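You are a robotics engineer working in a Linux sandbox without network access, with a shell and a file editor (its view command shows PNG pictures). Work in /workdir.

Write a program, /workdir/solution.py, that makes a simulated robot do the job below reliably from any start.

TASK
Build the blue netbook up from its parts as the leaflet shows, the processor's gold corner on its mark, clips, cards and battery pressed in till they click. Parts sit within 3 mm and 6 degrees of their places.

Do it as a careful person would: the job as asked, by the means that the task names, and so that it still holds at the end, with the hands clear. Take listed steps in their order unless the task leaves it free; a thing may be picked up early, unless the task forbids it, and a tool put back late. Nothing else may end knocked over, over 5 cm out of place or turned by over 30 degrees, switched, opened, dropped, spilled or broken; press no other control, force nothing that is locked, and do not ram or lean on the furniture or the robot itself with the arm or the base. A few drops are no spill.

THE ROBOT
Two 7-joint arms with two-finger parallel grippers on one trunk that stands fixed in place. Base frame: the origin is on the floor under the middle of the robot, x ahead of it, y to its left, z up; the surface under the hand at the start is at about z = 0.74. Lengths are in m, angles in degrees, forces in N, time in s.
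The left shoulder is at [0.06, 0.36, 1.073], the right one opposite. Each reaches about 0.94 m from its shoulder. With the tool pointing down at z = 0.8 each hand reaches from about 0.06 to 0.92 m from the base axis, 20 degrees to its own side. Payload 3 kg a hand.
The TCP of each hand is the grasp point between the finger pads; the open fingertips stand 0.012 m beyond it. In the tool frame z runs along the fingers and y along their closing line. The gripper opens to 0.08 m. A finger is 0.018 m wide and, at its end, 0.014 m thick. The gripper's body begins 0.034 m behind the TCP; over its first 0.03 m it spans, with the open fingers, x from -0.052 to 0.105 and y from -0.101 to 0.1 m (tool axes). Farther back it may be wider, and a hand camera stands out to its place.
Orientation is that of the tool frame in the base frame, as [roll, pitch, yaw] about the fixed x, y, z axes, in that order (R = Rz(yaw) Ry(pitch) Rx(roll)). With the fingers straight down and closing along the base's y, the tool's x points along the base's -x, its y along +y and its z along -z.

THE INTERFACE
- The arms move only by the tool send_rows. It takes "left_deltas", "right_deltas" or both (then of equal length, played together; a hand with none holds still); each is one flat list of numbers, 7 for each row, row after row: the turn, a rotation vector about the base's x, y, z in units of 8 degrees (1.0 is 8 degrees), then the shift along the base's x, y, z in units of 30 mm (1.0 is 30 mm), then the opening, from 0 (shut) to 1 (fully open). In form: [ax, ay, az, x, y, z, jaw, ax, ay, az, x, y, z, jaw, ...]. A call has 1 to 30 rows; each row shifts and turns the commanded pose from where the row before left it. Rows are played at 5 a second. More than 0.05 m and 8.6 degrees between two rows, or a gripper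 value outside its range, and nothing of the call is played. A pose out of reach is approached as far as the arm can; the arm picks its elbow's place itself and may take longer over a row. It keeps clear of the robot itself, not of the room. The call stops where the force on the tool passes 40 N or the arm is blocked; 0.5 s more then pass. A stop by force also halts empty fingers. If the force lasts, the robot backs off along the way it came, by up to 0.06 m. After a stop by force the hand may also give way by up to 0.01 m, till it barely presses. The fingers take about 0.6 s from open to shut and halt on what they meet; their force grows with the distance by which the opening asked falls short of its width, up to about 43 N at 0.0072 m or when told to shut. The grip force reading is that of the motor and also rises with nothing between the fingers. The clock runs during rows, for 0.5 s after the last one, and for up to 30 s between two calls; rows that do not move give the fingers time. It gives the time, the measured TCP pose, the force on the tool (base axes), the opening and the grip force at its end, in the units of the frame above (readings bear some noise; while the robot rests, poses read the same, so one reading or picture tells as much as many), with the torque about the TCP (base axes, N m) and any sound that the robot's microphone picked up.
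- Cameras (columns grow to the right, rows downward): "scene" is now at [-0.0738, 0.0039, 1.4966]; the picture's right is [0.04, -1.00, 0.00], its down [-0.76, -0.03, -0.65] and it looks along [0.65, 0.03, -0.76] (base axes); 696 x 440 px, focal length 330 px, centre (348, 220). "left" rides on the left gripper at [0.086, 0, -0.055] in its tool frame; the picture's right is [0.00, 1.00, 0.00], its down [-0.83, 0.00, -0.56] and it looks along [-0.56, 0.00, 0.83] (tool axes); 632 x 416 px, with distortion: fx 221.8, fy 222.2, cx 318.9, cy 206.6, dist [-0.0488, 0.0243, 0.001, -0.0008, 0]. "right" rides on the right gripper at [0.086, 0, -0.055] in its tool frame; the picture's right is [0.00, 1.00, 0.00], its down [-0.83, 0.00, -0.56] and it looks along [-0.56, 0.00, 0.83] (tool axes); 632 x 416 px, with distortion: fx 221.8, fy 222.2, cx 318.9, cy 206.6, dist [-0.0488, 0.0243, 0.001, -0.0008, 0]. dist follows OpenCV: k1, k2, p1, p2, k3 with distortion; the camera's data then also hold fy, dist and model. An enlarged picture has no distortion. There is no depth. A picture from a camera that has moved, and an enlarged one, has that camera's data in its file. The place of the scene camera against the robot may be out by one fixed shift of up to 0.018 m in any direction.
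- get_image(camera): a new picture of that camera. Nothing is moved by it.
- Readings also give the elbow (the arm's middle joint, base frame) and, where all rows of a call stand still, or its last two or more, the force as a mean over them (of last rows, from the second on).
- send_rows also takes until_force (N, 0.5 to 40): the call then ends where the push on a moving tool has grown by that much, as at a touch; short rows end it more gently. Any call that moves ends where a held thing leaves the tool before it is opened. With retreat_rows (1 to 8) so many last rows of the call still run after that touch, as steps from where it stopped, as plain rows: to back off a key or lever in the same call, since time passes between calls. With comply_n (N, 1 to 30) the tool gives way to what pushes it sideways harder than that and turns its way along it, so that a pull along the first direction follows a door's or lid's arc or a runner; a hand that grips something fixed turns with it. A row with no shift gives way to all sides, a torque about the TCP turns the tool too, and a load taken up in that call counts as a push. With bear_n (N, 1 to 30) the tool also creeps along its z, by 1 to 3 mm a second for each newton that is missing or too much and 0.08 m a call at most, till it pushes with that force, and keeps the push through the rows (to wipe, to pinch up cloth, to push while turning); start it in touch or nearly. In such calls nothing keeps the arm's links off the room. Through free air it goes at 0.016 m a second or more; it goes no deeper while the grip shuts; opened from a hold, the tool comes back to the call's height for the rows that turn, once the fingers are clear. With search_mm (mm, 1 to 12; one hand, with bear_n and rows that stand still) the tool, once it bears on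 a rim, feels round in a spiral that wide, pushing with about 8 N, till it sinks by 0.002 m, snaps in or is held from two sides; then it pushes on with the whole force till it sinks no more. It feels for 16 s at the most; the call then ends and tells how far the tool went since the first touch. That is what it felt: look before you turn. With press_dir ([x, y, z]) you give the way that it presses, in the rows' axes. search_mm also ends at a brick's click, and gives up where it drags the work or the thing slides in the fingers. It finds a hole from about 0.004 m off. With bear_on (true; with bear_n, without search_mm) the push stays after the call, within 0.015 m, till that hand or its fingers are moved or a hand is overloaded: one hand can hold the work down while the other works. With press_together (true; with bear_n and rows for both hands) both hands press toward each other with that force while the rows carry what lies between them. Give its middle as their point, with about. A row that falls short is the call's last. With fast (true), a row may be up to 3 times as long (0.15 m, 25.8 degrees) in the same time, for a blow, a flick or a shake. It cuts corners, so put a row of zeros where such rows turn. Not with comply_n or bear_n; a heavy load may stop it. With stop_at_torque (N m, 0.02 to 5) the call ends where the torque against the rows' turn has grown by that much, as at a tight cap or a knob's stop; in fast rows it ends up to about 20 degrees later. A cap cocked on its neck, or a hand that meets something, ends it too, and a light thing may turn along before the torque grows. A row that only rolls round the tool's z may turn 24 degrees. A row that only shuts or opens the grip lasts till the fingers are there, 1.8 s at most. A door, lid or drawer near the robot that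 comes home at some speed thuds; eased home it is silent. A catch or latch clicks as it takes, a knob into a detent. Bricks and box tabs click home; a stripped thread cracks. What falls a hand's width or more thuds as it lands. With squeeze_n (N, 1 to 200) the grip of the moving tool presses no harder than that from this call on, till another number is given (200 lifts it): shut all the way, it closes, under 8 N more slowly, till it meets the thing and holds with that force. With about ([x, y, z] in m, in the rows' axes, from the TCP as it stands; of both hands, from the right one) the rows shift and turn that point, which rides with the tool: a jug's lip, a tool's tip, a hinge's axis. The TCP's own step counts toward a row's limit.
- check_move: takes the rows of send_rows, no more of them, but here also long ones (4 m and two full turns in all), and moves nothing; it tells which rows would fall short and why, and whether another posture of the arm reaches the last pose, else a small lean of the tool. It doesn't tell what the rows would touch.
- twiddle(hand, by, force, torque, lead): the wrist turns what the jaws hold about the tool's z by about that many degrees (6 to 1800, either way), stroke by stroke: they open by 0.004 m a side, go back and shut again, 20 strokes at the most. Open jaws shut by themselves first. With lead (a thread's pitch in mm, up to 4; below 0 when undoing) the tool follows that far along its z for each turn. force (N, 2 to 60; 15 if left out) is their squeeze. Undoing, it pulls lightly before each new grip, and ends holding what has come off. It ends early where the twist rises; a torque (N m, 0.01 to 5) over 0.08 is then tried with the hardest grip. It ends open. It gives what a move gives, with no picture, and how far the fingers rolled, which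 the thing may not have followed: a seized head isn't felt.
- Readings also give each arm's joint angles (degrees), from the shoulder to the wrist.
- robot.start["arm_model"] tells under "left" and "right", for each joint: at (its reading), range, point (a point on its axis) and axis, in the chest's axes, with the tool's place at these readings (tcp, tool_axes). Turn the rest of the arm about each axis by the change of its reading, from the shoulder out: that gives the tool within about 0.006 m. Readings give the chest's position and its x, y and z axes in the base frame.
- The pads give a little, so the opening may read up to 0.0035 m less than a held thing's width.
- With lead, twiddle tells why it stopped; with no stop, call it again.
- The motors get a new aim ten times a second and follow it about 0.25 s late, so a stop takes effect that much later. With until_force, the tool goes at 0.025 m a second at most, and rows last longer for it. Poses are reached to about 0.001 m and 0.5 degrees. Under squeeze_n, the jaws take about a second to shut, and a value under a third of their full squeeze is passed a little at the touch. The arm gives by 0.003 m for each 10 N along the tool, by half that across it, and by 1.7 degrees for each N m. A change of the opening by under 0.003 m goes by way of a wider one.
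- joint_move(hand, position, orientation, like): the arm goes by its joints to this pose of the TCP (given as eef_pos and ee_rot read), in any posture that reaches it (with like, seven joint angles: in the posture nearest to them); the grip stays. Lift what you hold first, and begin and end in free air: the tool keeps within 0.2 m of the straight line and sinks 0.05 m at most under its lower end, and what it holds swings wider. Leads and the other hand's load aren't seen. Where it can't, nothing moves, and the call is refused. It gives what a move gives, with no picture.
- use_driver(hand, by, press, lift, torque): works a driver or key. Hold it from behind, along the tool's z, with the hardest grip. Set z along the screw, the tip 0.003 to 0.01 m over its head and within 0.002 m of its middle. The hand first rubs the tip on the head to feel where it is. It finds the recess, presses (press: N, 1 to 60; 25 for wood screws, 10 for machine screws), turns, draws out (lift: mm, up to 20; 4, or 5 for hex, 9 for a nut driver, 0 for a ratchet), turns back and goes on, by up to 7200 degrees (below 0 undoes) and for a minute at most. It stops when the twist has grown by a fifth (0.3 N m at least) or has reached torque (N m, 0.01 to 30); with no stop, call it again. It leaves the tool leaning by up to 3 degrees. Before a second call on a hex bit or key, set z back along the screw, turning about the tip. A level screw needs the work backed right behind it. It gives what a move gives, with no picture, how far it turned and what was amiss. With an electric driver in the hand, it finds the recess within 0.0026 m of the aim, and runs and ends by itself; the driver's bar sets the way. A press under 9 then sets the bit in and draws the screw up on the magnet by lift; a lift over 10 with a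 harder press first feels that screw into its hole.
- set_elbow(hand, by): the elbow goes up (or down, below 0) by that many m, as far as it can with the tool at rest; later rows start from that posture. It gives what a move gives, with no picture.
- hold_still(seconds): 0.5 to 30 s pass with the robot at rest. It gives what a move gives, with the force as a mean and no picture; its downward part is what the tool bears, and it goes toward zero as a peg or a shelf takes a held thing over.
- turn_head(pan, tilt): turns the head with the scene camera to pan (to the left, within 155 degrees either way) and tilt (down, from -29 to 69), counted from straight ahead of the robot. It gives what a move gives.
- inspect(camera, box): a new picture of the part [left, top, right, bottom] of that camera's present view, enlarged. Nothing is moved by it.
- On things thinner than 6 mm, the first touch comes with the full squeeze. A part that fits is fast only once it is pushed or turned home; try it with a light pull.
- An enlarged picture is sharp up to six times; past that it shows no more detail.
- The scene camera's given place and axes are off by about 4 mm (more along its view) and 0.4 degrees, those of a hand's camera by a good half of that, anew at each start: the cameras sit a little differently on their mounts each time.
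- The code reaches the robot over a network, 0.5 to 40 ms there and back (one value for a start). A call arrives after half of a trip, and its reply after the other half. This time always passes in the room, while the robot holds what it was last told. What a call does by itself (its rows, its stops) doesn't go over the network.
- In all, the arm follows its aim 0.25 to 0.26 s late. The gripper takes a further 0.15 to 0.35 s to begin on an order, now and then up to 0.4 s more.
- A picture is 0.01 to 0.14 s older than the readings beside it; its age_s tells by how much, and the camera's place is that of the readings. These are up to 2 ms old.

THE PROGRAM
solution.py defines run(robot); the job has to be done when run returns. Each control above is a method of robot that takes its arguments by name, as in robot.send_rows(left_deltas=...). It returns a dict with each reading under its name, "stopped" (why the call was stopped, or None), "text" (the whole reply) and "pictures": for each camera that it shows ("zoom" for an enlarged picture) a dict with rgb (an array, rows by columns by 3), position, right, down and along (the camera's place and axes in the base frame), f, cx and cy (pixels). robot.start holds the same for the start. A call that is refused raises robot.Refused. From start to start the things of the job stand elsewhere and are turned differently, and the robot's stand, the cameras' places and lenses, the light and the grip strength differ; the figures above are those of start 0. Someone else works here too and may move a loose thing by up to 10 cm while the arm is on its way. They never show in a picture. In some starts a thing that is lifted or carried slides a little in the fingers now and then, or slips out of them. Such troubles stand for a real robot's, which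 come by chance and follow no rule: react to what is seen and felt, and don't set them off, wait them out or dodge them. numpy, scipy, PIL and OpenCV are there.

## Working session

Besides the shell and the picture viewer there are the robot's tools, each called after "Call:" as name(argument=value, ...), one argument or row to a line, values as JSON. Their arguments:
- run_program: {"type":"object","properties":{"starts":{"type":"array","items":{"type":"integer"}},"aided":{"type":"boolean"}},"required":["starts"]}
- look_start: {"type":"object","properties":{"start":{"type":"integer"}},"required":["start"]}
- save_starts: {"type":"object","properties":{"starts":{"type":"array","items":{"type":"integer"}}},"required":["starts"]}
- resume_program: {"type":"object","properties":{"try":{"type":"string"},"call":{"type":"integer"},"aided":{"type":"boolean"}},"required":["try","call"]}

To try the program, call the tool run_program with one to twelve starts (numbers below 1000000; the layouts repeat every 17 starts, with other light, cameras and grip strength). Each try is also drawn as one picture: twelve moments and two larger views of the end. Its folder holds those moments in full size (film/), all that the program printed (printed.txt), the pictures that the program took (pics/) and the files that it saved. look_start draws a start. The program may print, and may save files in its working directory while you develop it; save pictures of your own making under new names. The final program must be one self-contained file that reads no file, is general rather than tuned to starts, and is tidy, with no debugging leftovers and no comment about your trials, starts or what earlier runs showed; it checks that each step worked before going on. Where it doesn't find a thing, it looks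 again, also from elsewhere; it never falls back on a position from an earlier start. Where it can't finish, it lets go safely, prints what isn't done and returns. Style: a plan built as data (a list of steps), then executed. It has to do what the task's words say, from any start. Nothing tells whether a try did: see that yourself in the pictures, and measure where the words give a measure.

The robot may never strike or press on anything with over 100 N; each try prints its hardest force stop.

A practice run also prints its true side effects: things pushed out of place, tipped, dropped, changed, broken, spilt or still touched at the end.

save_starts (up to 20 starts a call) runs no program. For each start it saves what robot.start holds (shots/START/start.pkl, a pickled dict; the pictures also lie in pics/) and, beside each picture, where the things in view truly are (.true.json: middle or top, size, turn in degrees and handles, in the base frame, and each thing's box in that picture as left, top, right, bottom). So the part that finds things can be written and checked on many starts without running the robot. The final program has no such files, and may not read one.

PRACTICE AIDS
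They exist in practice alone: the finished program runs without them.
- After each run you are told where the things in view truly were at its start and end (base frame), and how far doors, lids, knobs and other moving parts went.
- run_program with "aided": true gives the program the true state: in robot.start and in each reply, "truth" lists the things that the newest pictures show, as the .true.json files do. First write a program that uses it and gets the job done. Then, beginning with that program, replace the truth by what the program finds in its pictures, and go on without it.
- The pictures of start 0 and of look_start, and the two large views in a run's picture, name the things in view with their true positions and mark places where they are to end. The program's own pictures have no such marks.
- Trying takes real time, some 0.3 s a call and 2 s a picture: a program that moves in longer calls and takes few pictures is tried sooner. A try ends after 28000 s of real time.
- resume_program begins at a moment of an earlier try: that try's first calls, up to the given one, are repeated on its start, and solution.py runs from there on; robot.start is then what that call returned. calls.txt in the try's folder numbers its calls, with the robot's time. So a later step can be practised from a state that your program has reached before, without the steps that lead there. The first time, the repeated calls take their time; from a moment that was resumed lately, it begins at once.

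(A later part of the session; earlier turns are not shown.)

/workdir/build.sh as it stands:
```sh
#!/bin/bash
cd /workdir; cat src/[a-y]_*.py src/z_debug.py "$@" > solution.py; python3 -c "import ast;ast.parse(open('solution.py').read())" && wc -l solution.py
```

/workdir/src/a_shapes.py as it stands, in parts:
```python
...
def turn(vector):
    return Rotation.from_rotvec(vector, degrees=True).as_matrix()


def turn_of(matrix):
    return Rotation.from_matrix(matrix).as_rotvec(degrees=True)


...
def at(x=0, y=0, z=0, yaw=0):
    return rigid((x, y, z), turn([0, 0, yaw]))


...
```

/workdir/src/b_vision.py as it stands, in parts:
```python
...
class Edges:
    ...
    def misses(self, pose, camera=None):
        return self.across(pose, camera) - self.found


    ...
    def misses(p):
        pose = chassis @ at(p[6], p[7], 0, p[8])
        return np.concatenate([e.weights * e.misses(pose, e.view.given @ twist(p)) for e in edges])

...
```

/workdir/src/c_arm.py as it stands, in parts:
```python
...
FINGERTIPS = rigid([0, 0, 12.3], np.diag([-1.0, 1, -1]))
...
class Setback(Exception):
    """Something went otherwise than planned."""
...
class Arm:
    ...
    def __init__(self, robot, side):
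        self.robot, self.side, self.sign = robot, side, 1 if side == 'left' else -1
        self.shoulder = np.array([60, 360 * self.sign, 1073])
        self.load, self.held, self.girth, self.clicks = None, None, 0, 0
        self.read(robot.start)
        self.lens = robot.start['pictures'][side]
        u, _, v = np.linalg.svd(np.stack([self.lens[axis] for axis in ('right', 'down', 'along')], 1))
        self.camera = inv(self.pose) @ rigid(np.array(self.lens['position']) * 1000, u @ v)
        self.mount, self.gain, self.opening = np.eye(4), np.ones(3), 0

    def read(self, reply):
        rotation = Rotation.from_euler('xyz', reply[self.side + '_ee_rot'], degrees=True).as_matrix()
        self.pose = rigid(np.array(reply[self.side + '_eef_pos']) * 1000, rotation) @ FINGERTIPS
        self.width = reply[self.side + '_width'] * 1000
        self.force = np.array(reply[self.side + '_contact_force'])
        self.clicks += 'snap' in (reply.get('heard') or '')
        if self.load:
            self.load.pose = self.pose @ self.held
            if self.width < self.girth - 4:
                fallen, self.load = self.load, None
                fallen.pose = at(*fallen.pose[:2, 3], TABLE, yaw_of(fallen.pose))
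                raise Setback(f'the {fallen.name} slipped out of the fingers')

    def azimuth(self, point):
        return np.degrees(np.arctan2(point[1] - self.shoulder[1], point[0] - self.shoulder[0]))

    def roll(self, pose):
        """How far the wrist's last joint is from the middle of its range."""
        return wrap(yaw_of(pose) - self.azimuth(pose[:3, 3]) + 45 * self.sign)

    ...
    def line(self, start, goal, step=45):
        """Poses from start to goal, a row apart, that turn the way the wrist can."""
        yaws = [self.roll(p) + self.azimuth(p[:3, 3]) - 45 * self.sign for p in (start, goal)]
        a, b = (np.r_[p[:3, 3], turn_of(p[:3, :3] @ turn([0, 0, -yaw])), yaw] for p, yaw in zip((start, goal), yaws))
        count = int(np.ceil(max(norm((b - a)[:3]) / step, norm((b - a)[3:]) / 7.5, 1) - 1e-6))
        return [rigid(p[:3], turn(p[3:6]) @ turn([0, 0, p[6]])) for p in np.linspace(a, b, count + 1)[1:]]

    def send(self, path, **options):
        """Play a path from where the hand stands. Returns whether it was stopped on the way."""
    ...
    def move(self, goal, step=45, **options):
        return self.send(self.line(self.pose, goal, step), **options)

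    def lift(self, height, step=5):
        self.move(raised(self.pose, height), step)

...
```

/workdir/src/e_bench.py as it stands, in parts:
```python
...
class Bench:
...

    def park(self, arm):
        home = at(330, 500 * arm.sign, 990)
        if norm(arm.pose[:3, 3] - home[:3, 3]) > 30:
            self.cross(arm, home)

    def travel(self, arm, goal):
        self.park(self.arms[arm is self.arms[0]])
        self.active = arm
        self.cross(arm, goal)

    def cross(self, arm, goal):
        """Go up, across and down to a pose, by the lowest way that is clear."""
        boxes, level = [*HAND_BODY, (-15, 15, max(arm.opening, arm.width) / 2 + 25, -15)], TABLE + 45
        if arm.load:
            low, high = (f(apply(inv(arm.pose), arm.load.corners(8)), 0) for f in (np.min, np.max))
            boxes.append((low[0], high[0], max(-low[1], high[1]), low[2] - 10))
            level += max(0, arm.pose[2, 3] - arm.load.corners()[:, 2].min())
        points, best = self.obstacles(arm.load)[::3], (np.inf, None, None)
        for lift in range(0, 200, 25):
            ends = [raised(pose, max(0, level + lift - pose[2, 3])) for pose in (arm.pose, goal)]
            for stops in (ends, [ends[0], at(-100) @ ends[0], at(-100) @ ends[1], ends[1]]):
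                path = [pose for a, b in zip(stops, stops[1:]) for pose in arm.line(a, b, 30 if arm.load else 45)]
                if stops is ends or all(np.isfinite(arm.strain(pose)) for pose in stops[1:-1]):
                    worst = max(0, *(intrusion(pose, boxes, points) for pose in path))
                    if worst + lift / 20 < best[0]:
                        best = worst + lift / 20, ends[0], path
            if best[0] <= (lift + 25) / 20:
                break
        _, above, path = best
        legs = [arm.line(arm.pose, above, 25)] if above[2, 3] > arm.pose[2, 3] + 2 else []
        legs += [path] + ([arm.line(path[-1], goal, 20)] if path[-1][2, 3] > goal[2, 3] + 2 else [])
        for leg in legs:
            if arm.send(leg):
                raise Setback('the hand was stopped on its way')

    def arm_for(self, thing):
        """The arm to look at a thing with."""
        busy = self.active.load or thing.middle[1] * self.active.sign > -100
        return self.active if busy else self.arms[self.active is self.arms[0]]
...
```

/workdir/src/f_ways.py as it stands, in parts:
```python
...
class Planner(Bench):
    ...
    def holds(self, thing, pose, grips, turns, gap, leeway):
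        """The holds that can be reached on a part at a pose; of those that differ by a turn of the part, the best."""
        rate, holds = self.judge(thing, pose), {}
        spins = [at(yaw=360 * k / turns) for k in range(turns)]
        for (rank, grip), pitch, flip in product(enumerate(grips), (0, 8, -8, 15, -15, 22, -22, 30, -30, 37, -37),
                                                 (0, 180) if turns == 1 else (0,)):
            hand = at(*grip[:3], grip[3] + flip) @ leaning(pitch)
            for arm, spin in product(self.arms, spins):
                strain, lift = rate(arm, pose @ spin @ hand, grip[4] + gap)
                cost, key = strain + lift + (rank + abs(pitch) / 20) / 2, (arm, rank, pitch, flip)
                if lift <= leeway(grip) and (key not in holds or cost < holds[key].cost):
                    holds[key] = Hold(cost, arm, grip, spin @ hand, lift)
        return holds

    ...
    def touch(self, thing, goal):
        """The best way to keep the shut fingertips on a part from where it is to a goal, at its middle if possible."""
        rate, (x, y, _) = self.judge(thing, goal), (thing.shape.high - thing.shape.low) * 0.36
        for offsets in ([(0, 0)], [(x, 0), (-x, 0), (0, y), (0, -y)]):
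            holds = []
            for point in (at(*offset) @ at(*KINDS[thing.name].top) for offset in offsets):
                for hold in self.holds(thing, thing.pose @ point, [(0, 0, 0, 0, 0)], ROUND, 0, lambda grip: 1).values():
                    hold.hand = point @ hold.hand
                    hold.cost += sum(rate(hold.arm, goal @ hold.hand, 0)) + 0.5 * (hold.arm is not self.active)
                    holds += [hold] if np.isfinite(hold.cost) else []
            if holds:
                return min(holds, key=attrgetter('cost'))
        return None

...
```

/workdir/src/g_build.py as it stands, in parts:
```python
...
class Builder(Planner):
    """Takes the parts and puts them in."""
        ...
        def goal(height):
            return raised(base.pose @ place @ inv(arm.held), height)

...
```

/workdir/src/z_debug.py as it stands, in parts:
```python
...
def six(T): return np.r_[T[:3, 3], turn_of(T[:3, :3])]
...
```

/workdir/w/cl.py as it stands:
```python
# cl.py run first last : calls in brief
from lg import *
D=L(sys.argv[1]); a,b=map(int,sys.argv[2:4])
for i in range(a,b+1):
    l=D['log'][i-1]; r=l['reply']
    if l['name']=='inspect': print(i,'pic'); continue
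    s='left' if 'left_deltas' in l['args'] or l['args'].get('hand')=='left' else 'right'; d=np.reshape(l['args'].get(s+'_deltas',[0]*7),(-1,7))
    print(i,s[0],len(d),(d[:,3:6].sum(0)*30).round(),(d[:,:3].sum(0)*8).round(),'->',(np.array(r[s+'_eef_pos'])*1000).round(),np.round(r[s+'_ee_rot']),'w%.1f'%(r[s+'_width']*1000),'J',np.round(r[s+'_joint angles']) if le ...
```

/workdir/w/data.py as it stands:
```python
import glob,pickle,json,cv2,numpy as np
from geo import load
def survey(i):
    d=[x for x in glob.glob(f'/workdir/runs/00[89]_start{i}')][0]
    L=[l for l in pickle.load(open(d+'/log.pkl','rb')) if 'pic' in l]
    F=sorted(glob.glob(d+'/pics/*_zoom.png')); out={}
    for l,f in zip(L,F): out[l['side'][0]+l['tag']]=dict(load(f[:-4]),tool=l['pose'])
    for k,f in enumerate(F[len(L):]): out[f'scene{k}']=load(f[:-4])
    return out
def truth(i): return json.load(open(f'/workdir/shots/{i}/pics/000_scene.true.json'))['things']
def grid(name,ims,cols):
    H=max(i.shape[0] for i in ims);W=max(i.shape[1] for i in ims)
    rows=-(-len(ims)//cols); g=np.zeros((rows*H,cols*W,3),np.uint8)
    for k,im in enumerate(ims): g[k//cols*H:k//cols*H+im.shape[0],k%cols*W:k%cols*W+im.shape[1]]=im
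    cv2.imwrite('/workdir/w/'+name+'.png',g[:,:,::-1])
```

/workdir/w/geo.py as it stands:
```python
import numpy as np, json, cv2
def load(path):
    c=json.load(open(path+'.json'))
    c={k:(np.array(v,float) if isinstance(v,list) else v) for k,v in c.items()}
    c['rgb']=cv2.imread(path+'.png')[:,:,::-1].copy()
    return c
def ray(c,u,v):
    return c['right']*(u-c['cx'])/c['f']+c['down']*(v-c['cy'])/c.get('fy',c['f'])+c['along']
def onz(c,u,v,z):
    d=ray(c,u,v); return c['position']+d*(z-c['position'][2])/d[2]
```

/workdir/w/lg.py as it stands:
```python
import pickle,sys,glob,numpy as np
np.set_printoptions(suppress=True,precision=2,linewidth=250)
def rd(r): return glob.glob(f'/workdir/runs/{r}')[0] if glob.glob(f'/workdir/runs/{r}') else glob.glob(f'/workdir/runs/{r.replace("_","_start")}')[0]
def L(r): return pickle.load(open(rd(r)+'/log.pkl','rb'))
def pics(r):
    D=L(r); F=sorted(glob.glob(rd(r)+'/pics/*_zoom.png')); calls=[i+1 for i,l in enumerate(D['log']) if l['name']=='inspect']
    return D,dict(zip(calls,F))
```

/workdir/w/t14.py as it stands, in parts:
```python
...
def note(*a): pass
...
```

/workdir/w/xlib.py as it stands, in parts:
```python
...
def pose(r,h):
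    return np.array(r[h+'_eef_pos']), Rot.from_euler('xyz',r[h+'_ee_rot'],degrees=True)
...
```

```bash
cd /workdir/w; python3 cl.py 012_0 455 466 J; python3 cl.py 012_0 531 536 J;  python3 cl.py 012_0 545 551 J; python3 cl.py 012_3 571 576 J; python3 -c "
from lg import *
D=L('012_0'); print(D['log'][463]['reply']['text'][:700]); print(D['log'][550]['reply']['text'][:700])
import pickle; s=pickle.load(open('/workdir/shots/0/start.pkl','rb')); 
for k in ('left','right'): print(s['arm_model'][k])"
```

```text
455 r 1 [ 0.  0. 20.] [0. 0. 0.] -> [ 587. -195.  798.] [180.  -0. 180.] w18.4 J [ 142.  -47. -126.  121.  -59.   44.   55.]   
456 r 11 [ 37. 318.  -0.] [-0. -0. 61.] -> [615.  51. 800.] [-180.   -0. -133.] w18.5 J [164. -99. -90.  87. -99.  89.  23.]   right hand out of reach, approached as far as the arm can: row 9 (row 9: joint 1, 2 at its end (1 is at the shoulder); short by 0.014 m and 3.0 degrees)
457 pic
458 pic
459 r 16 [  8.  72. -23.] [ 1. -0. 13.] -> [615.  51. 800.] [-180.    0. -133.] w18.4 J [164. -99. -90.  87. -99.  89.  23.]   right hand out of reach, approached as far as the arm can: row 1 (row 1: joint 1, 2 at its end (1 is at the shoulder); short by 0.004 m and 1.0 degrees)
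460 pic
461 pic
462 r 16 [  9.  72. -23.] [ 1.  0. 13.] -> [615.  51. 800.] [-180.    0. -133.] w18.4 J [164. -99. -90.  87. -99.  89.  23.]   right hand out of reach, approached as far as the arm can: row 1 (row 1: joint 1, 2 at its end (1 is at the shoulder); short by 0.005 m and 1.0 degrees)
463 r 16 [  9.  72. -23.] [ 1.  0. 13.] -> [615.  52. 799.] [-180.    0. -133.] w18.4 J [164. -99. -90.  87. -99.  89.  23.]   right hand out of reach, approached as far as the arm can: row 1 (row 1: joint 1, 2 at its end (1 is at the shoulder); short by 0.005 m and 1.0 degrees)
464 r 15 [  9.  71. -22.] [ 1.  0. 13.] -> [615.  51. 799.] [-180.    0. -133.] w18.4 J [164. -99. -90.  87. -99.  89.  23.]   right hand out of reach, approached as far as the arm can: row 1 (row 1: joint 1, 2 at its end (1 is at the shoulder); short by 0.005 m and 1.0 degrees)
465 r 7 [ 15. -52.  -1.] [  0.  -1. -47.] -> [630.   0. 798.] [ 180.    1. -180.] w18.5 J [ 158.  -86. -102.   92.  -87.   78.   69.]   
466 r 2 [  0.  -0. -31.] [-0.  0. -0.] -> [630.   0. 767.] [-180.    0. -180.] w18.4 J [ 159.  -87. -105.   90.  -87.   74.   69.]   
531 r 1 [0. 0. 0.] [0. 0. 0.] -> [373. -98. 758.] [180. -15. -59.] w14.2 J [ 145.  -64. -111.  142.  -94.   72.  -17.]   
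532 r 3 [ 0.  0. 15.] [0. 0. 0.] -> [373. -98. 773.] [180. -15. -59.] w14.2 J [ 143.  -63. -108.  143.  -92.   72.  -18.]   
533 r 3 [ 0.  0. 55.] [0. 0. 0.] -> [371. -97. 827.] [180. -15. -59.] w14.2 J [138. -59. -99. 145. -84.  74. -21.]   
534 r 12 [272. 194.   1.] [ 0.  0. -0.] -> [565.  39. 830.] [-180.  -15.  -59.] w14.2 J [ 164.  -94.  -90.   98. -104.  102.  -40.]   right hand out of reach, approached as far as the arm can: row 9 (row 9: joint 1 at its end (1 is at the shoulder); short by 0.016 m and 0.0 degrees)
535 r 25 [ 41. -39. -27.] [  27.   16. -179.] -> [606.  -1. 802.] [180. -15. 120.] w14.2 J [ 157.  -70. -117.   99.  -56.   54.  118.]   
536 r 2 [  0.   1. -30.] [-0.  0. -0.] -> [607.   1. 771.] [180. -15. 120.] w14.2 J [ 159.  -72. -119.   97.  -58.   52.  118.]   
545 r 10 [  9.  -1. -30.] [  0.   0. -69.] -> [609.  -5. 801.] [180.  -1. 128.] w23.4 J [ 164.  -64. -121.   98.  -63.   58.  119.]   right hand out of reach, approached as far as the arm can: row 10 (row 10: joint 1, 7 at its end (1 is at the shoulder); short by 0.003 m and 6.0 degrees)
546 r 1 [ -1.   3. -16.] [-0. -0. -8.] -> [610.  -6. 800.] [180.  -1. 127.] w23.4 J [ 164.  -64. -121.   98.  -63.   58.  119.]   right hand out of reach, approached as far as the arm can: row 1 (row 1: joint 1, 7 at its end (1 is at the shoulder); short by 0.015 m and 8.0 degrees)
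547 pic
548 r 4 [ -2.   4. -35.] [-1. -0. -8.] -> [610.  -7. 798.] [180.  -1. 127.] w23.4 J [ 163.  -64. -121.   98.  -63.   58.  118.]   right hand out of reach, approached as far as the arm can: row 1 (row 1: joint 1, 7 at its end (1 is at the shoulder); short by 0.007 m and 2.0 degrees)
549 r 7 [ -2.   5. -34.] [-1. -1. -7.] -> [611.  -7. 796.] [180.  -1. 127.] w23.4 J [ 163.  -64. -121.   98.  -63.   58.  119.]   right hand out of reach, approached as far as the arm can: row 1 (row 1: joint 1, 7 at its end (1 is at the shoulder); short by 0.003 m and 1.0 degrees)
550 r 7 [ -3.   5. -31.] [-1. -1. -7.] -> [612.  -8. 794.] [180.  -1. 127.] w23.4 J [ 163.  -64. -121.   98.  -63.   58.  119.]   right hand out of reach, approached as far as the arm can: row 1 (row 1: joint 1, 7 at its end (1 is at the shoulder); short by 0.003 m and 1.0 degrees)
551 r 6 [ -4.   6. -29.] [-1. -1. -7.] -> [612.  -8. 792.] [-180.   -2.  126.] w23.4 J [ 164.  -65. -121.   97.  -63.   58.  119.]   right hand out of reach, approached as far as the arm can: row 1 (row 1: joint 1, 7 at its end (1 is at the shoulder); short by 0.004 m and 1.0 degrees)
571 r 1 [0. 0. 0.] [0. 0. 0.] -> [ 814. -270.  757.] [ 180.   -0. -138.] w21.1 J [ 155.  -83. -119.   60.  -69.   69.  -12.]   
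572 r 3 [ 0.  0. 15.] [0. 0. 0.] -> [ 814. -270.  772.] [ 180.   -0. -138.] w21.1 J [ 154.  -82. -118.   62.  -68.   70.  -12.]   
573 r 2 [ 0.  0. 30.] [0. 0. 0.] -> [ 815. -271.  802.] [ 180.   -0. -138.] w21.1 J [ 153.  -79. -117.   63.  -67.   72.  -12.]   
574 r 16 [-149.  322.   -0.] [  0.  -0. 117.] -> [687.   1. 802.] [180.  -0. -40.] w21.1 J [164. -99. -89.  77. -99.  89. -80.]   right hand out of reach, approached as far as the arm can: row 14 (row 14: joint 1, 2 at its end (1 is at the shoulder); short by 0.01 m and 3.0 degrees)
575 r 19 [-57. 159.   0.] [  -0.    0. -140.] -> [685.   3. 802.] [-180.   -0.  -43.] w21.1 J [164. -98. -89.  77. -99.  89. -76.]   right hand out of reach, approached as far as the arm can: row 1 (row 1: joint 1, 2 at its end (1 is at the shoulder); short by 0.006 m and 4.0 degrees)
576 r 19 [-55. 157.  -0.] [  -0.    0. -137.] -> [683.   6. 802.] [-180.    0.  -47.] w21.1 J [164. -99. -89.  77. -98.  89. -72.]   right hand out of reach, approached as far as the arm can: row 1 (row 1: joint 1, 2 at its end (1 is at the shoulder); short by 0.005 m and 4.0 degrees)
time_s: 686.9
left_eef_pos: [0.3308, 0.4982, 1.005]
left_ee_rot: [179.9, -0.3, -179.8]
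left_contact_force: [0.2, 0.2, 1.0]
left_moment: [0.01, 0.0, 0.0]
left_width: 0.0
left_grip_force: 0.1
left_joint angles: [-149.3, 68.6, 124.1, 161.5, -51.7, 79.9, 15.4]
left_elbow: [-0.143, 0.5621, 1.2308]
right_eef_pos: [0.6153, 0.0514, 0.7992]
right_ee_rot: [-180.0, 0.0, -132.6]
right_contact_force: [1.1, 0.1, 0.3]
right_moment: [0.01, -0.01, 0.0]
right_width: 0.0184
right_grip_force: 16.3
right_joint angles: [164.0, -98.7, -90.4, 86.7, -98.7, 89.1, 23.4]
right_elbow: [0.3814, -0.3683, 1.0268]
right hand out of reach, approached as far as the arm can: row 1 (row 1: joint 1, 2 at its end (1 is at the sho
time_s: 828.3
left_eef_pos: [0.3266, 0.4985, 1.0023]
left_ee_rot: [179.7, 0.0, 179.8]
left_contact_force: [-0.9, -0.2, 0.6]
left_moment: [0.0, 0.01, 0.01]
left_width: 0.0226
left_grip_force: 0.0
left_joint angles: [-149.8, 70.0, 123.8, 162.4, -52.7, 80.4, 15.3]
left_elbow: [-0.1481, 0.5614, 1.2239]
right_eef_pos: [0.6117, -0.0081, 0.792]
right_ee_rot: [-179.6, -1.7, 126.2]
right_contact_force: [0.6, -0.4, -0.6]
right_moment: [0.03, 0.0, -0.01]
right_width: 0.0234
right_grip_force: 0.1
right_joint angles: [163.5, -64.9, -121.4, 97.1, -62.9, 58.2, 119.0]
right_elbow: [0.3722, -0.3788, 1.1674]
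right hand out of reach, approached as far as the arm can: row 1 (row 1: joint 1, 7 at its end (1 is a
{'at': [9.67, -1.04, 5.5, 133.34, 0.13, 47.7, 15.11], 'range': [[-164.0, 164.0], [-99.0, 99.0], [-164.0, 164.0], [6.0, 174.0], [-164.0, 164.0], [-33.0, 179.0], [-209.0, 119.0]], 'point': [[0.06, 0.36, 0.0], [0.06, 0.36, 0.0], [0.0543, 0.361, 0.3159], [0.134, 0.3394, 0.3174], [0.4617, 0.2508, 0.12], [0.4617, 0.2508, 0.12], [0.5467, 0.228, 0.013]], 'axis': [[0.0, 0.0, -1.0], [0.168, 0.9858, 0.0], [0.0179, -0.0031, -0.9998], [0.2617, 0.9651, 0.0017], [-0.7141, 0.1924, 0.6731], [0.2602, 0.9656, 0.0], [0.0, 0.0, 1.0]], 'slides': [False, False, False, False, False, False, False], 'tcp': [0.5467, 0.228, -0.087], 'tool_axes': [[-1.0, -0.0004, 0.0], [-0.0004, 1.0, 0.0], [0.0, 0.0, -1.0]]}
{'at': [6.28, -6.68, 5.62, 133.33, 0.82, 53.32, 11.36], 'range': [[-164.0, 164.0], [-99.0, 99.0], [-164.0, 164.0], [6.0, 174.0], [-164.0, 164.0], [-33.0, 179.0], [-209.0, 119.0]], 'point': [[0.06, -0.36, 0.0], [0.06, -0.36, 0.0], [0.0234, -0.364, 0.3139], [0.1036, -0.3471, 0.3234], [0.4536, -0.2754, 0.1602], [0.4536, -0.2754, 0.1602], [0.5399, -0.2581, 0.0532]], 'axis': [[0.0, 0.0, 1.0], [-0.1094, 0.994, 0.0], [-0.1157, -0.0127, 0.9932], [-0.2056, 0.9786, -0.0114], [0.7863, 0.1582, -0.5973], [-0.1973, 0.9804, 0.0], [0.0001, 0.0, -1.0]], 'slides': [False, False, False, False, False, False, False], 'tcp': [0.5399, -0.2581, -0.0468], 'tool_axes': [[-1.0, -0.0003, -0.0001], [-0.0003, 1.0, 0.0], [0.0001, 0.0, -1.0]]}
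```

```bash
cd /workdir/w; cat > js.py <<'E'
from lg import *
import cv2
from data import grid
ims=[]
for r in sys.argv[1:]:
    D=L(r)
    for s in ('left','right'):
        im=np.full((220,900,3),255,np.uint8); cv2.line(im,(0,110),(900,110),(200,200,200)); 
        P=[(i,l['reply'][s+'_joint angles']) for i,l in enumerate(D['log']) if s+'_joint angles' in l['reply']]
        for j,c in ((0,(255,0,0)),(1,(0,160,0)),(2,(0,0,255))):
            cv2.polylines(im,[np.int32([(i*900/max(700,len(D['log'])),110-q[j]*.6) for i,q in P])],False,c,1)
        cv2.putText(im,r+s,(5,15),0,.5,(0,0,0)); ims.append(im)
grid('a',ims,2)
E
python3 js.py 012_0 012_3 012_6 012_10; python3 cl.py 012_0 1 30 J | grep -v pic | cut -c1-190
```

```text
1 r 8 [-210. -242.  -24.] [0. 0. 0.] -> [ 329. -500. 1004.] [180.   0. 180.] w0.0 J [-13. -42. -16. 166. -12.  56. -18.]   
2 l 2 [-26.   2.  40.] [ 0. 14.  0.] -> [ 522.  228. 1026.] [-180.  -14.  180.] w0.0 J [ 10.  -1.   5. 124.   4.  70.  13.]   
6 l 2 [ 35. -35.   0.] [0. 0. 0.] -> [ 556.  193. 1026.] [180. -14. 180.] w0.0 J [ 11.   6.   6. 116.   4.  72.  16.]   
8 l 4 [168.  37.  16.] [ -0. -11.   0.] -> [ 724.  231. 1043.] [-180.   -3. -180.] w0.0 J [ 8. 26.  4. 86. -1. 71. 12.]   
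12 l 2 [ 35. -35.   0.] [0. 0. 0.] -> [ 760.  196. 1040.] [-180.   -3. -180.] w0.0 J [10. 35.  4. 72. -2. 76. 14.]   
14 l 7 [-250.  -95. -118.] [ 1. -3. 30.] -> [511. 104. 923.] [-180.    0. -149.] w0.0 J [ 24.   8.   6. 133.  -2.  39.  61.]   
16 l 13 [-23.  40. -14.] [ 10.  24. -88.] -> [487. 142. 910.] [180. -20. 120.] w0.0 J [ 19.  12.  11. 127. -14.  60. -20.]   
18 l 13 [ 28. -37.  13.] [-25.   4. -88.] -> [515. 105. 923.] [180.  -0.  30.] w0.0 J [   9.    9.   20.  132.   -5.   39. -117.]   
20 l 16 [  -8.    0. -105.] [ -0.   0. 120.] -> [508. 105. 817.] [-180.    0.  151.] w0.0 J [ 27.  21.   2. 134.  -2.  24.   2.]   
22 l 11 [-178.  395.  185.] [ 0.  0. 29.] -> [ 330.  498. 1004.] [-180.    0.  180.] w0.0 J [ -8. -43. -20. 166. -16.  57. -14.]   
23 r 8 [191. 270.  23.] [-0. 14.  0.] -> [ 520. -230. 1025.] [-180.  -14. -180.] w0.0 J [  7.  -1.   7. 125.   4.  70.  13.]   
27 r 2 [35. 35.  0.] [0. 0. 0.] -> [ 556. -195. 1025.] [-180.  -14. -180.] w0.0 J [  9.   6.   9. 116.   3.  72.  16.]   
29 r 4 [167. -35.  16.] [  0. -11.  -0.] -> [ 723. -232. 1041.] [180.  -3. 180.] w0.0 J [ 6. 26.  5. 86. -2. 71. 12.]   
```

View /workdir/w/a.png

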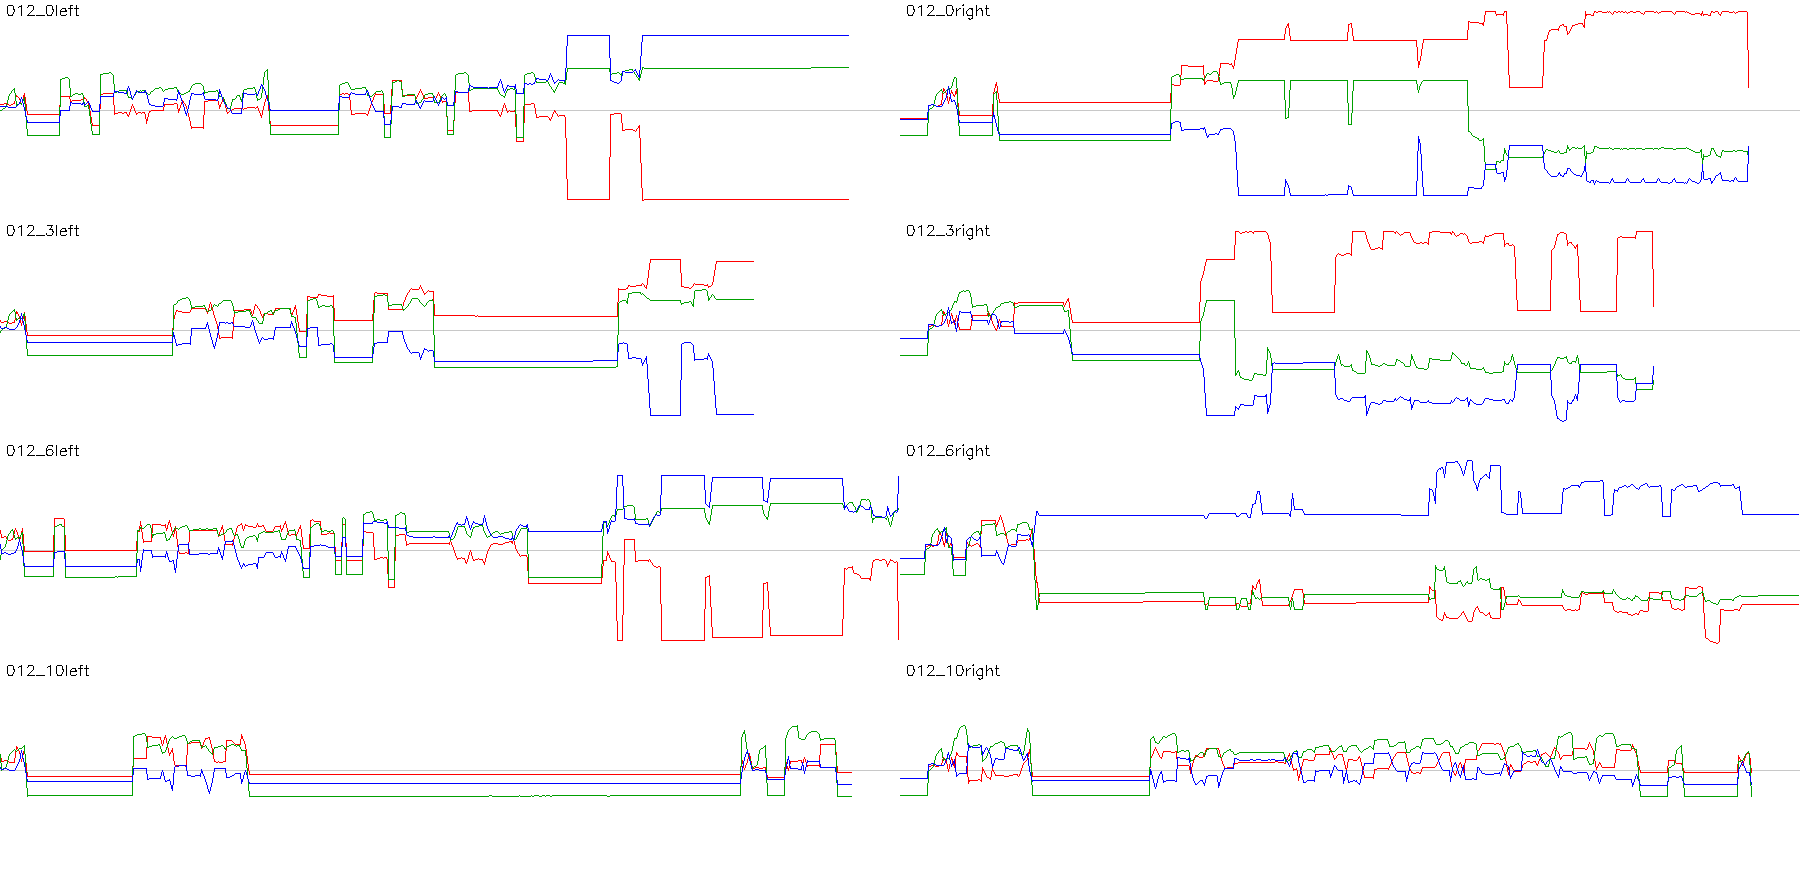

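```bash
cd /workdir; python3 - <<'E'
s=open('src/c_arm.py').read()
s=s.replace('''        self.force = np.array(reply[self.side + '_contact_force'])
''','''        self.force = np.array(reply[self.side + '_contact_force'])
        self.elbow, self.joints = np.array(reply[self.side + '_elbow']) * 1000, reply[self.side + '_joint angles']
''')
s=s.replace('''    def lift(self, height, step=5):''','''    def misses(self, goal):
        miss = inv(goal) @ self.pose
        return norm(miss[:3, 3]) > 8 or norm(turn_of(miss[:3, :3])) > 3

    def square(self):
        """Bring the elbow back over the arm if it has swung out, since the joints' ranges run out there."""
        if abs((self.elbow - self.shoulder) @ turn([0, 0, self.azimuth(self.pose[:3, 3])])[:, 1]) > 110:
            self.read(self.robot.set_elbow(hand=self.side, by=0.2))

    def swing(self, goal):
        """Go through free air by the joints, and end with the elbow over the arm."""
        tool = goal @ inv(FINGERTIPS)
        like = [-self.sign * self.azimuth(goal[:3, 3]), 0, 0, 140, 0, 50, self.sign * self.roll(goal) - 45]
        self.read(self.robot.joint_move(
            hand=self.side, position=(tool[:3, 3] / 1000).tolist(), like=[float(angle) for angle in like],
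            orientation=Rotation.from_matrix(tool[:3, :3]).as_euler('xyz', degrees=True).tolist()))

    def lift(self, height, step=5):''')
open('src/c_arm.py','w').write(s)
E
cat > /tmp/probe.py <<'E'
def _run(robot):
    b=Builder(robot); L,R=b.arms
    def st(t,a): note(t,a.side,six(a.pose).round(),np.round(a.joints),'off %.0f'%((a.elbow-a.shoulder)@turn([0,0,a.azimuth(a.pose[:3,3])])[:,1]),a.elbow.round())
    for a in (L,R): a.swing(at(330,500*a.sign,990)); st('park',a)
    for a in (R,L):
        s=a.sign
        a.swing(at(500,300*s,930)); st('ready',a)
        for k in range(2):
          for x,y,r in ((600,200,145),(600,-100,-140),(400,100,-140),(750,200,140),(400,300,140),(650,-100,0)):
            g=at(x,y*s,850); g=at(x,y*s,850,r+a.azimuth(g[:3,3])-45*s); a.move(g); st('at %d'%a.misses(g),a)
            if k:
                p=a.pose; a.read(robot.set_elbow(hand=a.side,by=0.2)); st('  elbow %s'%six(inv(p)@a.pose).round(1),a)
        a.lift(80,25); a.swing(at(330,500*s,990)); st('park',a)
E
./build.sh /tmp/probe.py
```

```text
1409 solution.py
```

Call:
run_program(
  starts=[1],
)

```text
start 1: the program ran to its end; ended at 153 s after 52 calls; force stops 0; side effects: none; picture: runs/013_start1/film.png
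truly, at the start (base frame, m): blue netbook chassis middle [0.54, 0.058, 0.753], turned -84.0 degrees; green main board middle [0.753, 0.05, 0.758], turned -88.0 degrees; netbook processor middle [0.612, -0.15, 0.753], turned -65.0 degrees; blower fan middle [0.717, 0.357, 0.745], turned 108.0 degrees; blower fan middle [0.699, 0.22, 0.745], turned -87.0 degrees; copper heat sink middle [0.559, 0.341, 0.75], turned -25.0 degrees; purple usb board middle [0.661, -0.255, 0.755], turned -65.0 degrees; yellow clock cell middle [0.636, -0.202, 0.753], turned -65.0 degrees; grey netbook speaker middle [0.769, -0.244, 0.745], turned -151.0 degrees; grey netbook speaker middle [0.846, -0.266, 0.745], turned 109.0 degrees; red retaining clip middle [0.867, -0.338, 0.743], turned -35.0 degrees; red retaining clip middle [0.758, -0.164, 0.743], turned 83.0 degrees; blue memory module middle [0.513, -0.209, 0.753], turned -65.0 degrees; blue memory module middle [0.553, -0.294, 0.753], turned -65.0 degrees; black storage card middle [0.564, -0.182, 0.753], turned -65.0 degrees; red wireless card middle [0.602, -0.263, 0.753], turned -65.0 degrees
truly, at the end (base frame, m): blue netbook chassis middle [0.54, 0.058, 0.753], turned -84.0 degrees; green main board middle [0.753, 0.05, 0.758], turned -88.0 degrees; netbook processor middle [0.612, -0.15, 0.753], turned -65.0 degrees; blower fan middle [0.717, 0.357, 0.745], turned 108.0 degrees; blower fan middle [0.699, 0.22, 0.745], turned -87.0 degrees; copper heat sink middle [0.559, 0.341, 0.75], turned -25.0 degrees; purple usb board middle [0.661, -0.255, 0.755], turned -65.0 degrees; yellow clock cell middle [0.636, -0.202, 0.753], turned -65.0 degrees; grey netbook speaker middle [0.769, -0.244, 0.745], turned -151.0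 degrees; grey netbook speaker middle [0.846, -0.266, 0.745], turned 109.0 degrees; red retaining clip middle [0.867, -0.338, 0.743], turned -35.0 degrees; red retaining clip middle [0.758, -0.164, 0.743], turned 83.0 degrees; blue memory module middle [0.513, -0.209, 0.753], turned -65.0 degrees; blue memory module middle [0.553, -0.294, 0.753], turned -65.0 degrees; black storage card middle [0.564, -0.182, 0.753], turned -65.0 degrees; red wireless card middle [0.602, -0.263, 0.753], turned -65.0 degrees
real 130 cpu 1 calls 52
```

```bash
cd /workdir; cat runs/013_start1/notes.txt | tr -s ' ' | head -30
```

```text
 1 2 park left [330. 500. 990. -0. -0. 0.] [-27. -41. -1. 166. -0. 54. -27.] off 2 [ -67. 296. 1367.]
 2 4 park right [ 330. -500. 990. 0. 0. 0.] [-27. -41. -1. 166. -0. 54. -27.] off -4 [ -72. -296. 1365.]
 3 6 ready right [ 501. -300. 930. -0. 0. 0.] [ 6. -6. 2. 146. 0. 39. 8.] off -0 [ 110. -353. 1394.]
 4 12 at 0 right [ 598. -199. 848. -1. -0. -153.] [ -1. 22. 17. 124. -11. 35. -182.] off -32 [ 252. -336. 1333.]
 6 20 at 0 right [602. 102. 849. -0. -0. -55.] [ 60. 46. -24. 86. 21. 53. 84.] off 60 [ 228. -137. 1240.]
 7 22 at 0 right [ 401. -100. 850. 0. 0. -57.] [ 74. 5. -36. 151. 8. 25. 89.] off 19 [ 130. -283. 1379.]
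 9 30 at 0 right [ 749. -198. 850. -1. 0. -162.] [ 9. 42. 5. 87. -4. 51. -182.] off -13 [ 327. -311. 1251.]
 10 32 at 0 right [ 400. -301. 850. 1. 0. -165.] [ 4. -8. 6. 166. 3. 21. -188.] off 6 [ 100. -347. 1399.]
 11 36 at 0 right [651. 100. 849. 0. 0. 83.] [ 37. 50. 1. 73. -0. 57. -45.] off -2 [ 294. -180. 1216.]
 12 40 at 0 right [ 600. -201. 849. -0. 0. -153.] [ -6. 23. 22. 124. -14. 36. -181.] off -45 [ 257. -348. 1331.]
 13 41 elbow [ 0.1 -0.1 -0.1 0.1 -0.1 -0.3] right [ 600. -201. 849. -0. 0. -153.] [ -6. 23. 22. 124. -14. 36. -180.] off -45 [ 257. -348. 1331.]
 15 49 at 0 right [601. 101. 850. 0. 0. -54.] [ 58. 45. -22. 86. 20. 52. 84.] off 54 [ 234. -140. 1239.]
 16 50 elbow [ 0.3 -0.6 -0.4 0. -0.1 -0.1] right [600. 101. 849. -0. 0. -55.] [ 51. 43. -14. 87. 12. 51. 88.] off 33 [ 247. -157. 1248.]
 17 52 at 0 right [ 400. -100. 850. 0. -0. -57.] [ 57. 4. -19. 151. 3. 25. 93.] off 7 [ 139. -291. 1383.]
 18 52 elbow [-0.1 0.2 -0.1 0. -0. -0.4] right [ 400. -100. 850. 0. -0. -58.] [ 57. 4. -19. 151. 3. 25. 93.] off 7 [ 139. -291. 1383.]
 20 61 at 0 right [ 750. -202. 850. -0. -0. -161.] [ -0. 43. 16. 88. -14. 51. -178.] off -41 [ 334. -339. 1250.]
 21 62 elbow [ 0.1 -0.1 0.1 -0. 0. -0.3] right [ 750. -202. 851. -0. -0. -162.] [ -0. 43. 16. 88. -14. 51. -178.] off -39 [ 334. -337. 1248.]
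 22 64 at 0 right [ 401. -300. 849. 1. 0. -165.] [ -9. -8. 21. 166. 8. 21. -190.] off 14 [ 99. -338. 1395.]
 23 65 elbow [-0.2 -0. -0. 0. -0.1 0. ] right [ 401. -300. 849. 1. 0. -165.] [ -9. -8. 21. 166. 8. 21. -190.] off 14 [ 99. -338. 1395.]
 24 68 at 0 right [649. 100. 851. 0. 0. 83.] [ 30. 50. 11. 74. -10. 57. -40.] off -24 [ 309. -196. 1213.]
 25 69 elbow [-0.3 -0.1 -0. -0.2 -0.2 0.2] right [649. 100. 851. 0. -0. 83.] [ 30. 50. 11. 74. -10. 57. -40.] off -25 [ 308. -198. 1212.]
 27 74 park right [ 330. -500. 990. -0. -0. -0.] [-26. -41. -1. 166. -1. 54. -27.] off -6 [ -71. -299. 1365.]
 28 76 ready left [500. 300. 930. -0. 0. 0.] [ 6. -6. 1. 147. 0. 39. 8.] off -1 [ 111. 352. 1395.]
 29 79 at 0 left [600. 201. 849. 0. -0. 83.] [ 18. 21. -1. 125. 0. 35. 100.] off -1 [ 244. 304. 1340.]
 31 88 at 0 left [ 600. -102. 850. -0. 0. 134.] [ 4. 56. 49. 85. -46. 61. -162.] off 124 [ 347. 278. 1205.]
 32 90 at 0 left [399. 101. 851. -1. 0. 137.] [ -45. 20. 76. 149. -40. 31. -157.] off 118 [ 207. 396. 1363.]
 34 100 at 0 left [753. 199. 851. 0. -0. 82.] [13. 43. 0. 87. -1. 51. 96.] off 2 [ 329. 299. 1251.]
 35 103 at 0 left [400. 299. 849. -0. -0. 85.] [ 12. -7. -2. 166. -1. 21. 96.] off 2 [ 104. 354. 1396.]
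 36 109 at 0 left [ 650. -100. 849. 0. 0. -83.] [ 22. 52. 22. 73. -21. 58. -35.] off 46 [ 322. 215. 1205.]
 37 114 at 0 left [600. 198. 853. 0. 0. 84.] [ 24. 21. -8. 124. 5. 35. 97.] off -14 [ 236. 293. 1338.]
```

```bash
cd /workdir; python3 - <<'E'
s=open('src/e_bench.py').read()
a=s.index("    def park("); b=s.index("    def cross(")
s=s[:a]+'''    def park(self, arm):
        if not arm.parked:
            if arm.pose[2, 3] < 920 or arm.pose[0, 3] > 620:
                self.cross(arm, at(520, 260 * arm.sign, 930))
            arm.swing(at(330, 500 * arm.sign, 990))
            arm.parked = True

    def travel(self, arm, goal):
        """Bring a hand to a pose, with the other arm out of its way."""
        self.park(self.arms[arm is self.arms[0]])
        if arm.parked:
            arm.swing(at(520, 260 * arm.sign, 930))
        self.active, arm.parked = arm, False
        self.cross(arm, goal)

'''+s[b:]
s=s.replace('''            if arm.send(leg):
                raise Setback('the hand was stopped on its way')
''','''            if arm.send(leg):
                raise Setback('the hand was stopped on its way')
            arm.square()
            if arm.misses(leg[-1]) and (arm.move(leg[-1]) or arm.misses(leg[-1])):
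                raise Setback("the hand doesn't get there")
''')
open('src/e_bench.py','w').write(s)
s=open('src/c_arm.py').read()
s=s.replace("self.mount, self.gain, self.opening = np.eye(4), np.ones(3), 0","self.mount, self.gain, self.opening, self.parked = np.eye(4), np.ones(3), 0, False")
s=s.replace("self.elbow, self.joints = np.array(reply[self.side + '_elbow']) * 1000, reply[self.side + '_joint angles']","self.elbow = np.array(reply[self.side + '_elbow']) * 1000")
open('src/c_arm.py','w').write(s)
s=open('src/f_ways.py').read()
s=s.replace("                cost, key = strain + lift + (rank + abs(pitch) / 20) / 2, (arm, rank, pitch, flip)\n","                cost = strain + lift + (rank + abs(pitch) / 20) / 2 + 0.4 * arm.parked\n                key = arm, rank, pitch, flip\n").replace(" + 0.5 * (hold.arm is not self.active)","")
open('src/f_ways.py','w').write(s)
E
cat > w/nt.sh <<'E'
#!/bin/bash
# nt.sh run first last
f=$(ls -d /workdir/runs/${1/_/_start})/notes.txt
awk -v a=$2 -v b=$3 '$1>=a && $1<=b' $f | tr -s ' ' | sed 's/\[ /[/g; s/ \]/]/g' | cut -d' ' -f2,4- | cut -c1-${4:-130}
E
chmod +x w/nt.sh; for r in 6 10 14; do grep -h SETBACK runs/012_start$r/notes.txt | head -20| tr '\n' ';'; echo; done; w/nt.sh 012_6 0 100
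```

```text
  55  111 SETBACK the main board wasn't gripped; 297  456 SETBACK the clip has moved;
 357  550 SETBACK the wireless card wasn't gripped; 581  857 SETBACK the battery can't be got at;
 179  300 SETBACK the heat sink slipped out of the fingers; 189  312 SETBACK the heat sink isn't where it was; 218  347 SETBACK no heat sink is seen; 248  413 SETBACK no heat sink is seen; 278  479 SETBACK no heat sink is seen; 308  544 SETBACK no heat sink is seen; 338  614 SETBACK no heat sink is seen; 368  679 SETBACK no heat sink is seen; 658 1167 SETBACK the memory module slipped out of the fingers; 664 1173 SETBACK the memory module can't be got at;
0 STEP main board (0, -10, 11.6)
21 tuned left 0.36 [0.97 -3.62 -6.62 0.12 0.04 0.01] [553.01 61.3 740. 0. -0. 1.14]
42 tuned right 0.37 [1.28 2.01 -0.13 -0.15 0. -0.03] [552.98 61.13 740. -0. 0. 1.13]
42 seen clock cell 1.96 [608. -254. 751. -0. 0. -0.]
42 seen clip 1.94 [430. -251. 740. -0. 0. -0.]
42 seen clip 1.92 [417. -166. 740. -0. -0. -0.]
42 seen wireless card 1.84 [553. -295. 751. 0. -0. -88.]
42 seen fan 1.81 [675. 308. 740. -0. -0. -111.]
42 seen storage card 1.80 [550. -206. 751. 0. -0. -88.]
42 seen memory module 1.70 [496. -304. 751. 0. -0. -88.]
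42 seen memory module 1.66 [494. -211. 751. -0. -0. -88.]
42 seen speaker 1.66 [849. -338. 740. -0. -0. 99.]
42 seen battery 1.65 [760. 196. 740. -0. -0. -97.]
42 seen heat sink 1.65 [541. 271. 743. 3. 0. 79.]
42 seen fan 1.62 [665. 209. 741. 0. -0. -76.]
42 seen speaker 1.53 [650. -103. 740. -0. -0. 96.]
42 seen main board 1.50 [475. -112. 740. -0. -0. 179.]
42 seen USB board 1.50 [610. -312. 751. 0. -0. -88.]
42 seen processor 1.49 [607. -196. 752. 0. 0. -88.]
46 examine main board right 0.92 [475.5 -111.48 -0.15 -0.14 -0.43 179.34] 0.29
46 move left 2.39 (0, 0, -1, 0, 56) 0.00 1.39 0
50 three [475.55 -111.46 -0.12 -0.03 -0.41 179.34]
50 close 0.89 [-0.09 -0.04 -0.06] 0.00
53 grip False -20.70 [0.05 1.33 2.6 0.2 -0.1 0.12] [-0.3 0.6 2.1]
55 SETBACK the main board wasn't gripped
61 examine main board right 0.90 [476.25 -108.73 -0.08 -0.12 -0.57 179.48] 0.37
61 move right 4.39 (0, 0, -1, 0, 56) 0.00 1.39 0
64 three [476.41 -108.72 -0.18 0.1 -0.47 179.53]
64 close 0.87 [-0.3 0.03 0.04] 0.00
68 grip False -0.60 [0.16 -0.25 1.8 0. -0.2 -0.07] [0.2 0.1 0.4]
74 in hand 0.86 [-0.04 0.25 0.19 -0.06 -0.03 0.06]
74 follow 0.95 [-0.36 0.34 -0.]
77 in hand 0.85 [-0.07 0.23 0.26 -0.07 -0.01 0.09]
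77 follow 0.87 [-0.88 -0.13 -0.12]
81 lower 0 [0.38 -0.12 -0.64 -0.17 0.09 0.08] [-0.6 -0.4 1.1] 0
89 follow 0.85 [1.28 -0.1 0.12]
89 examine main board right 0.75 [552.62 51.07 11.68 -0.09 -0.18 1.01] 0.20
89 seat main board [-0.61 -0.16 0.08 -0.09 -0.18 -0.12] True
89 STEP processor (0, 0, 3.6)
93 examine processor right 0.86 [607.47 -195.94 10.58 0.22 0.58 -88.24] 0.57
93 move right 0.60 (0, 0, 1.2, 0, 30) 0.00 0 0.60
96 three [607.4 -195.8 10.83 0.11 0.4 -88.09]
96 close 0.85 [0.1 -0.38 -0.13] 11.00
99 grip False -0.90 [0.78 0.17 0.1 -0.1 0.2 0.22] [-1. -1.5 0.2]
```

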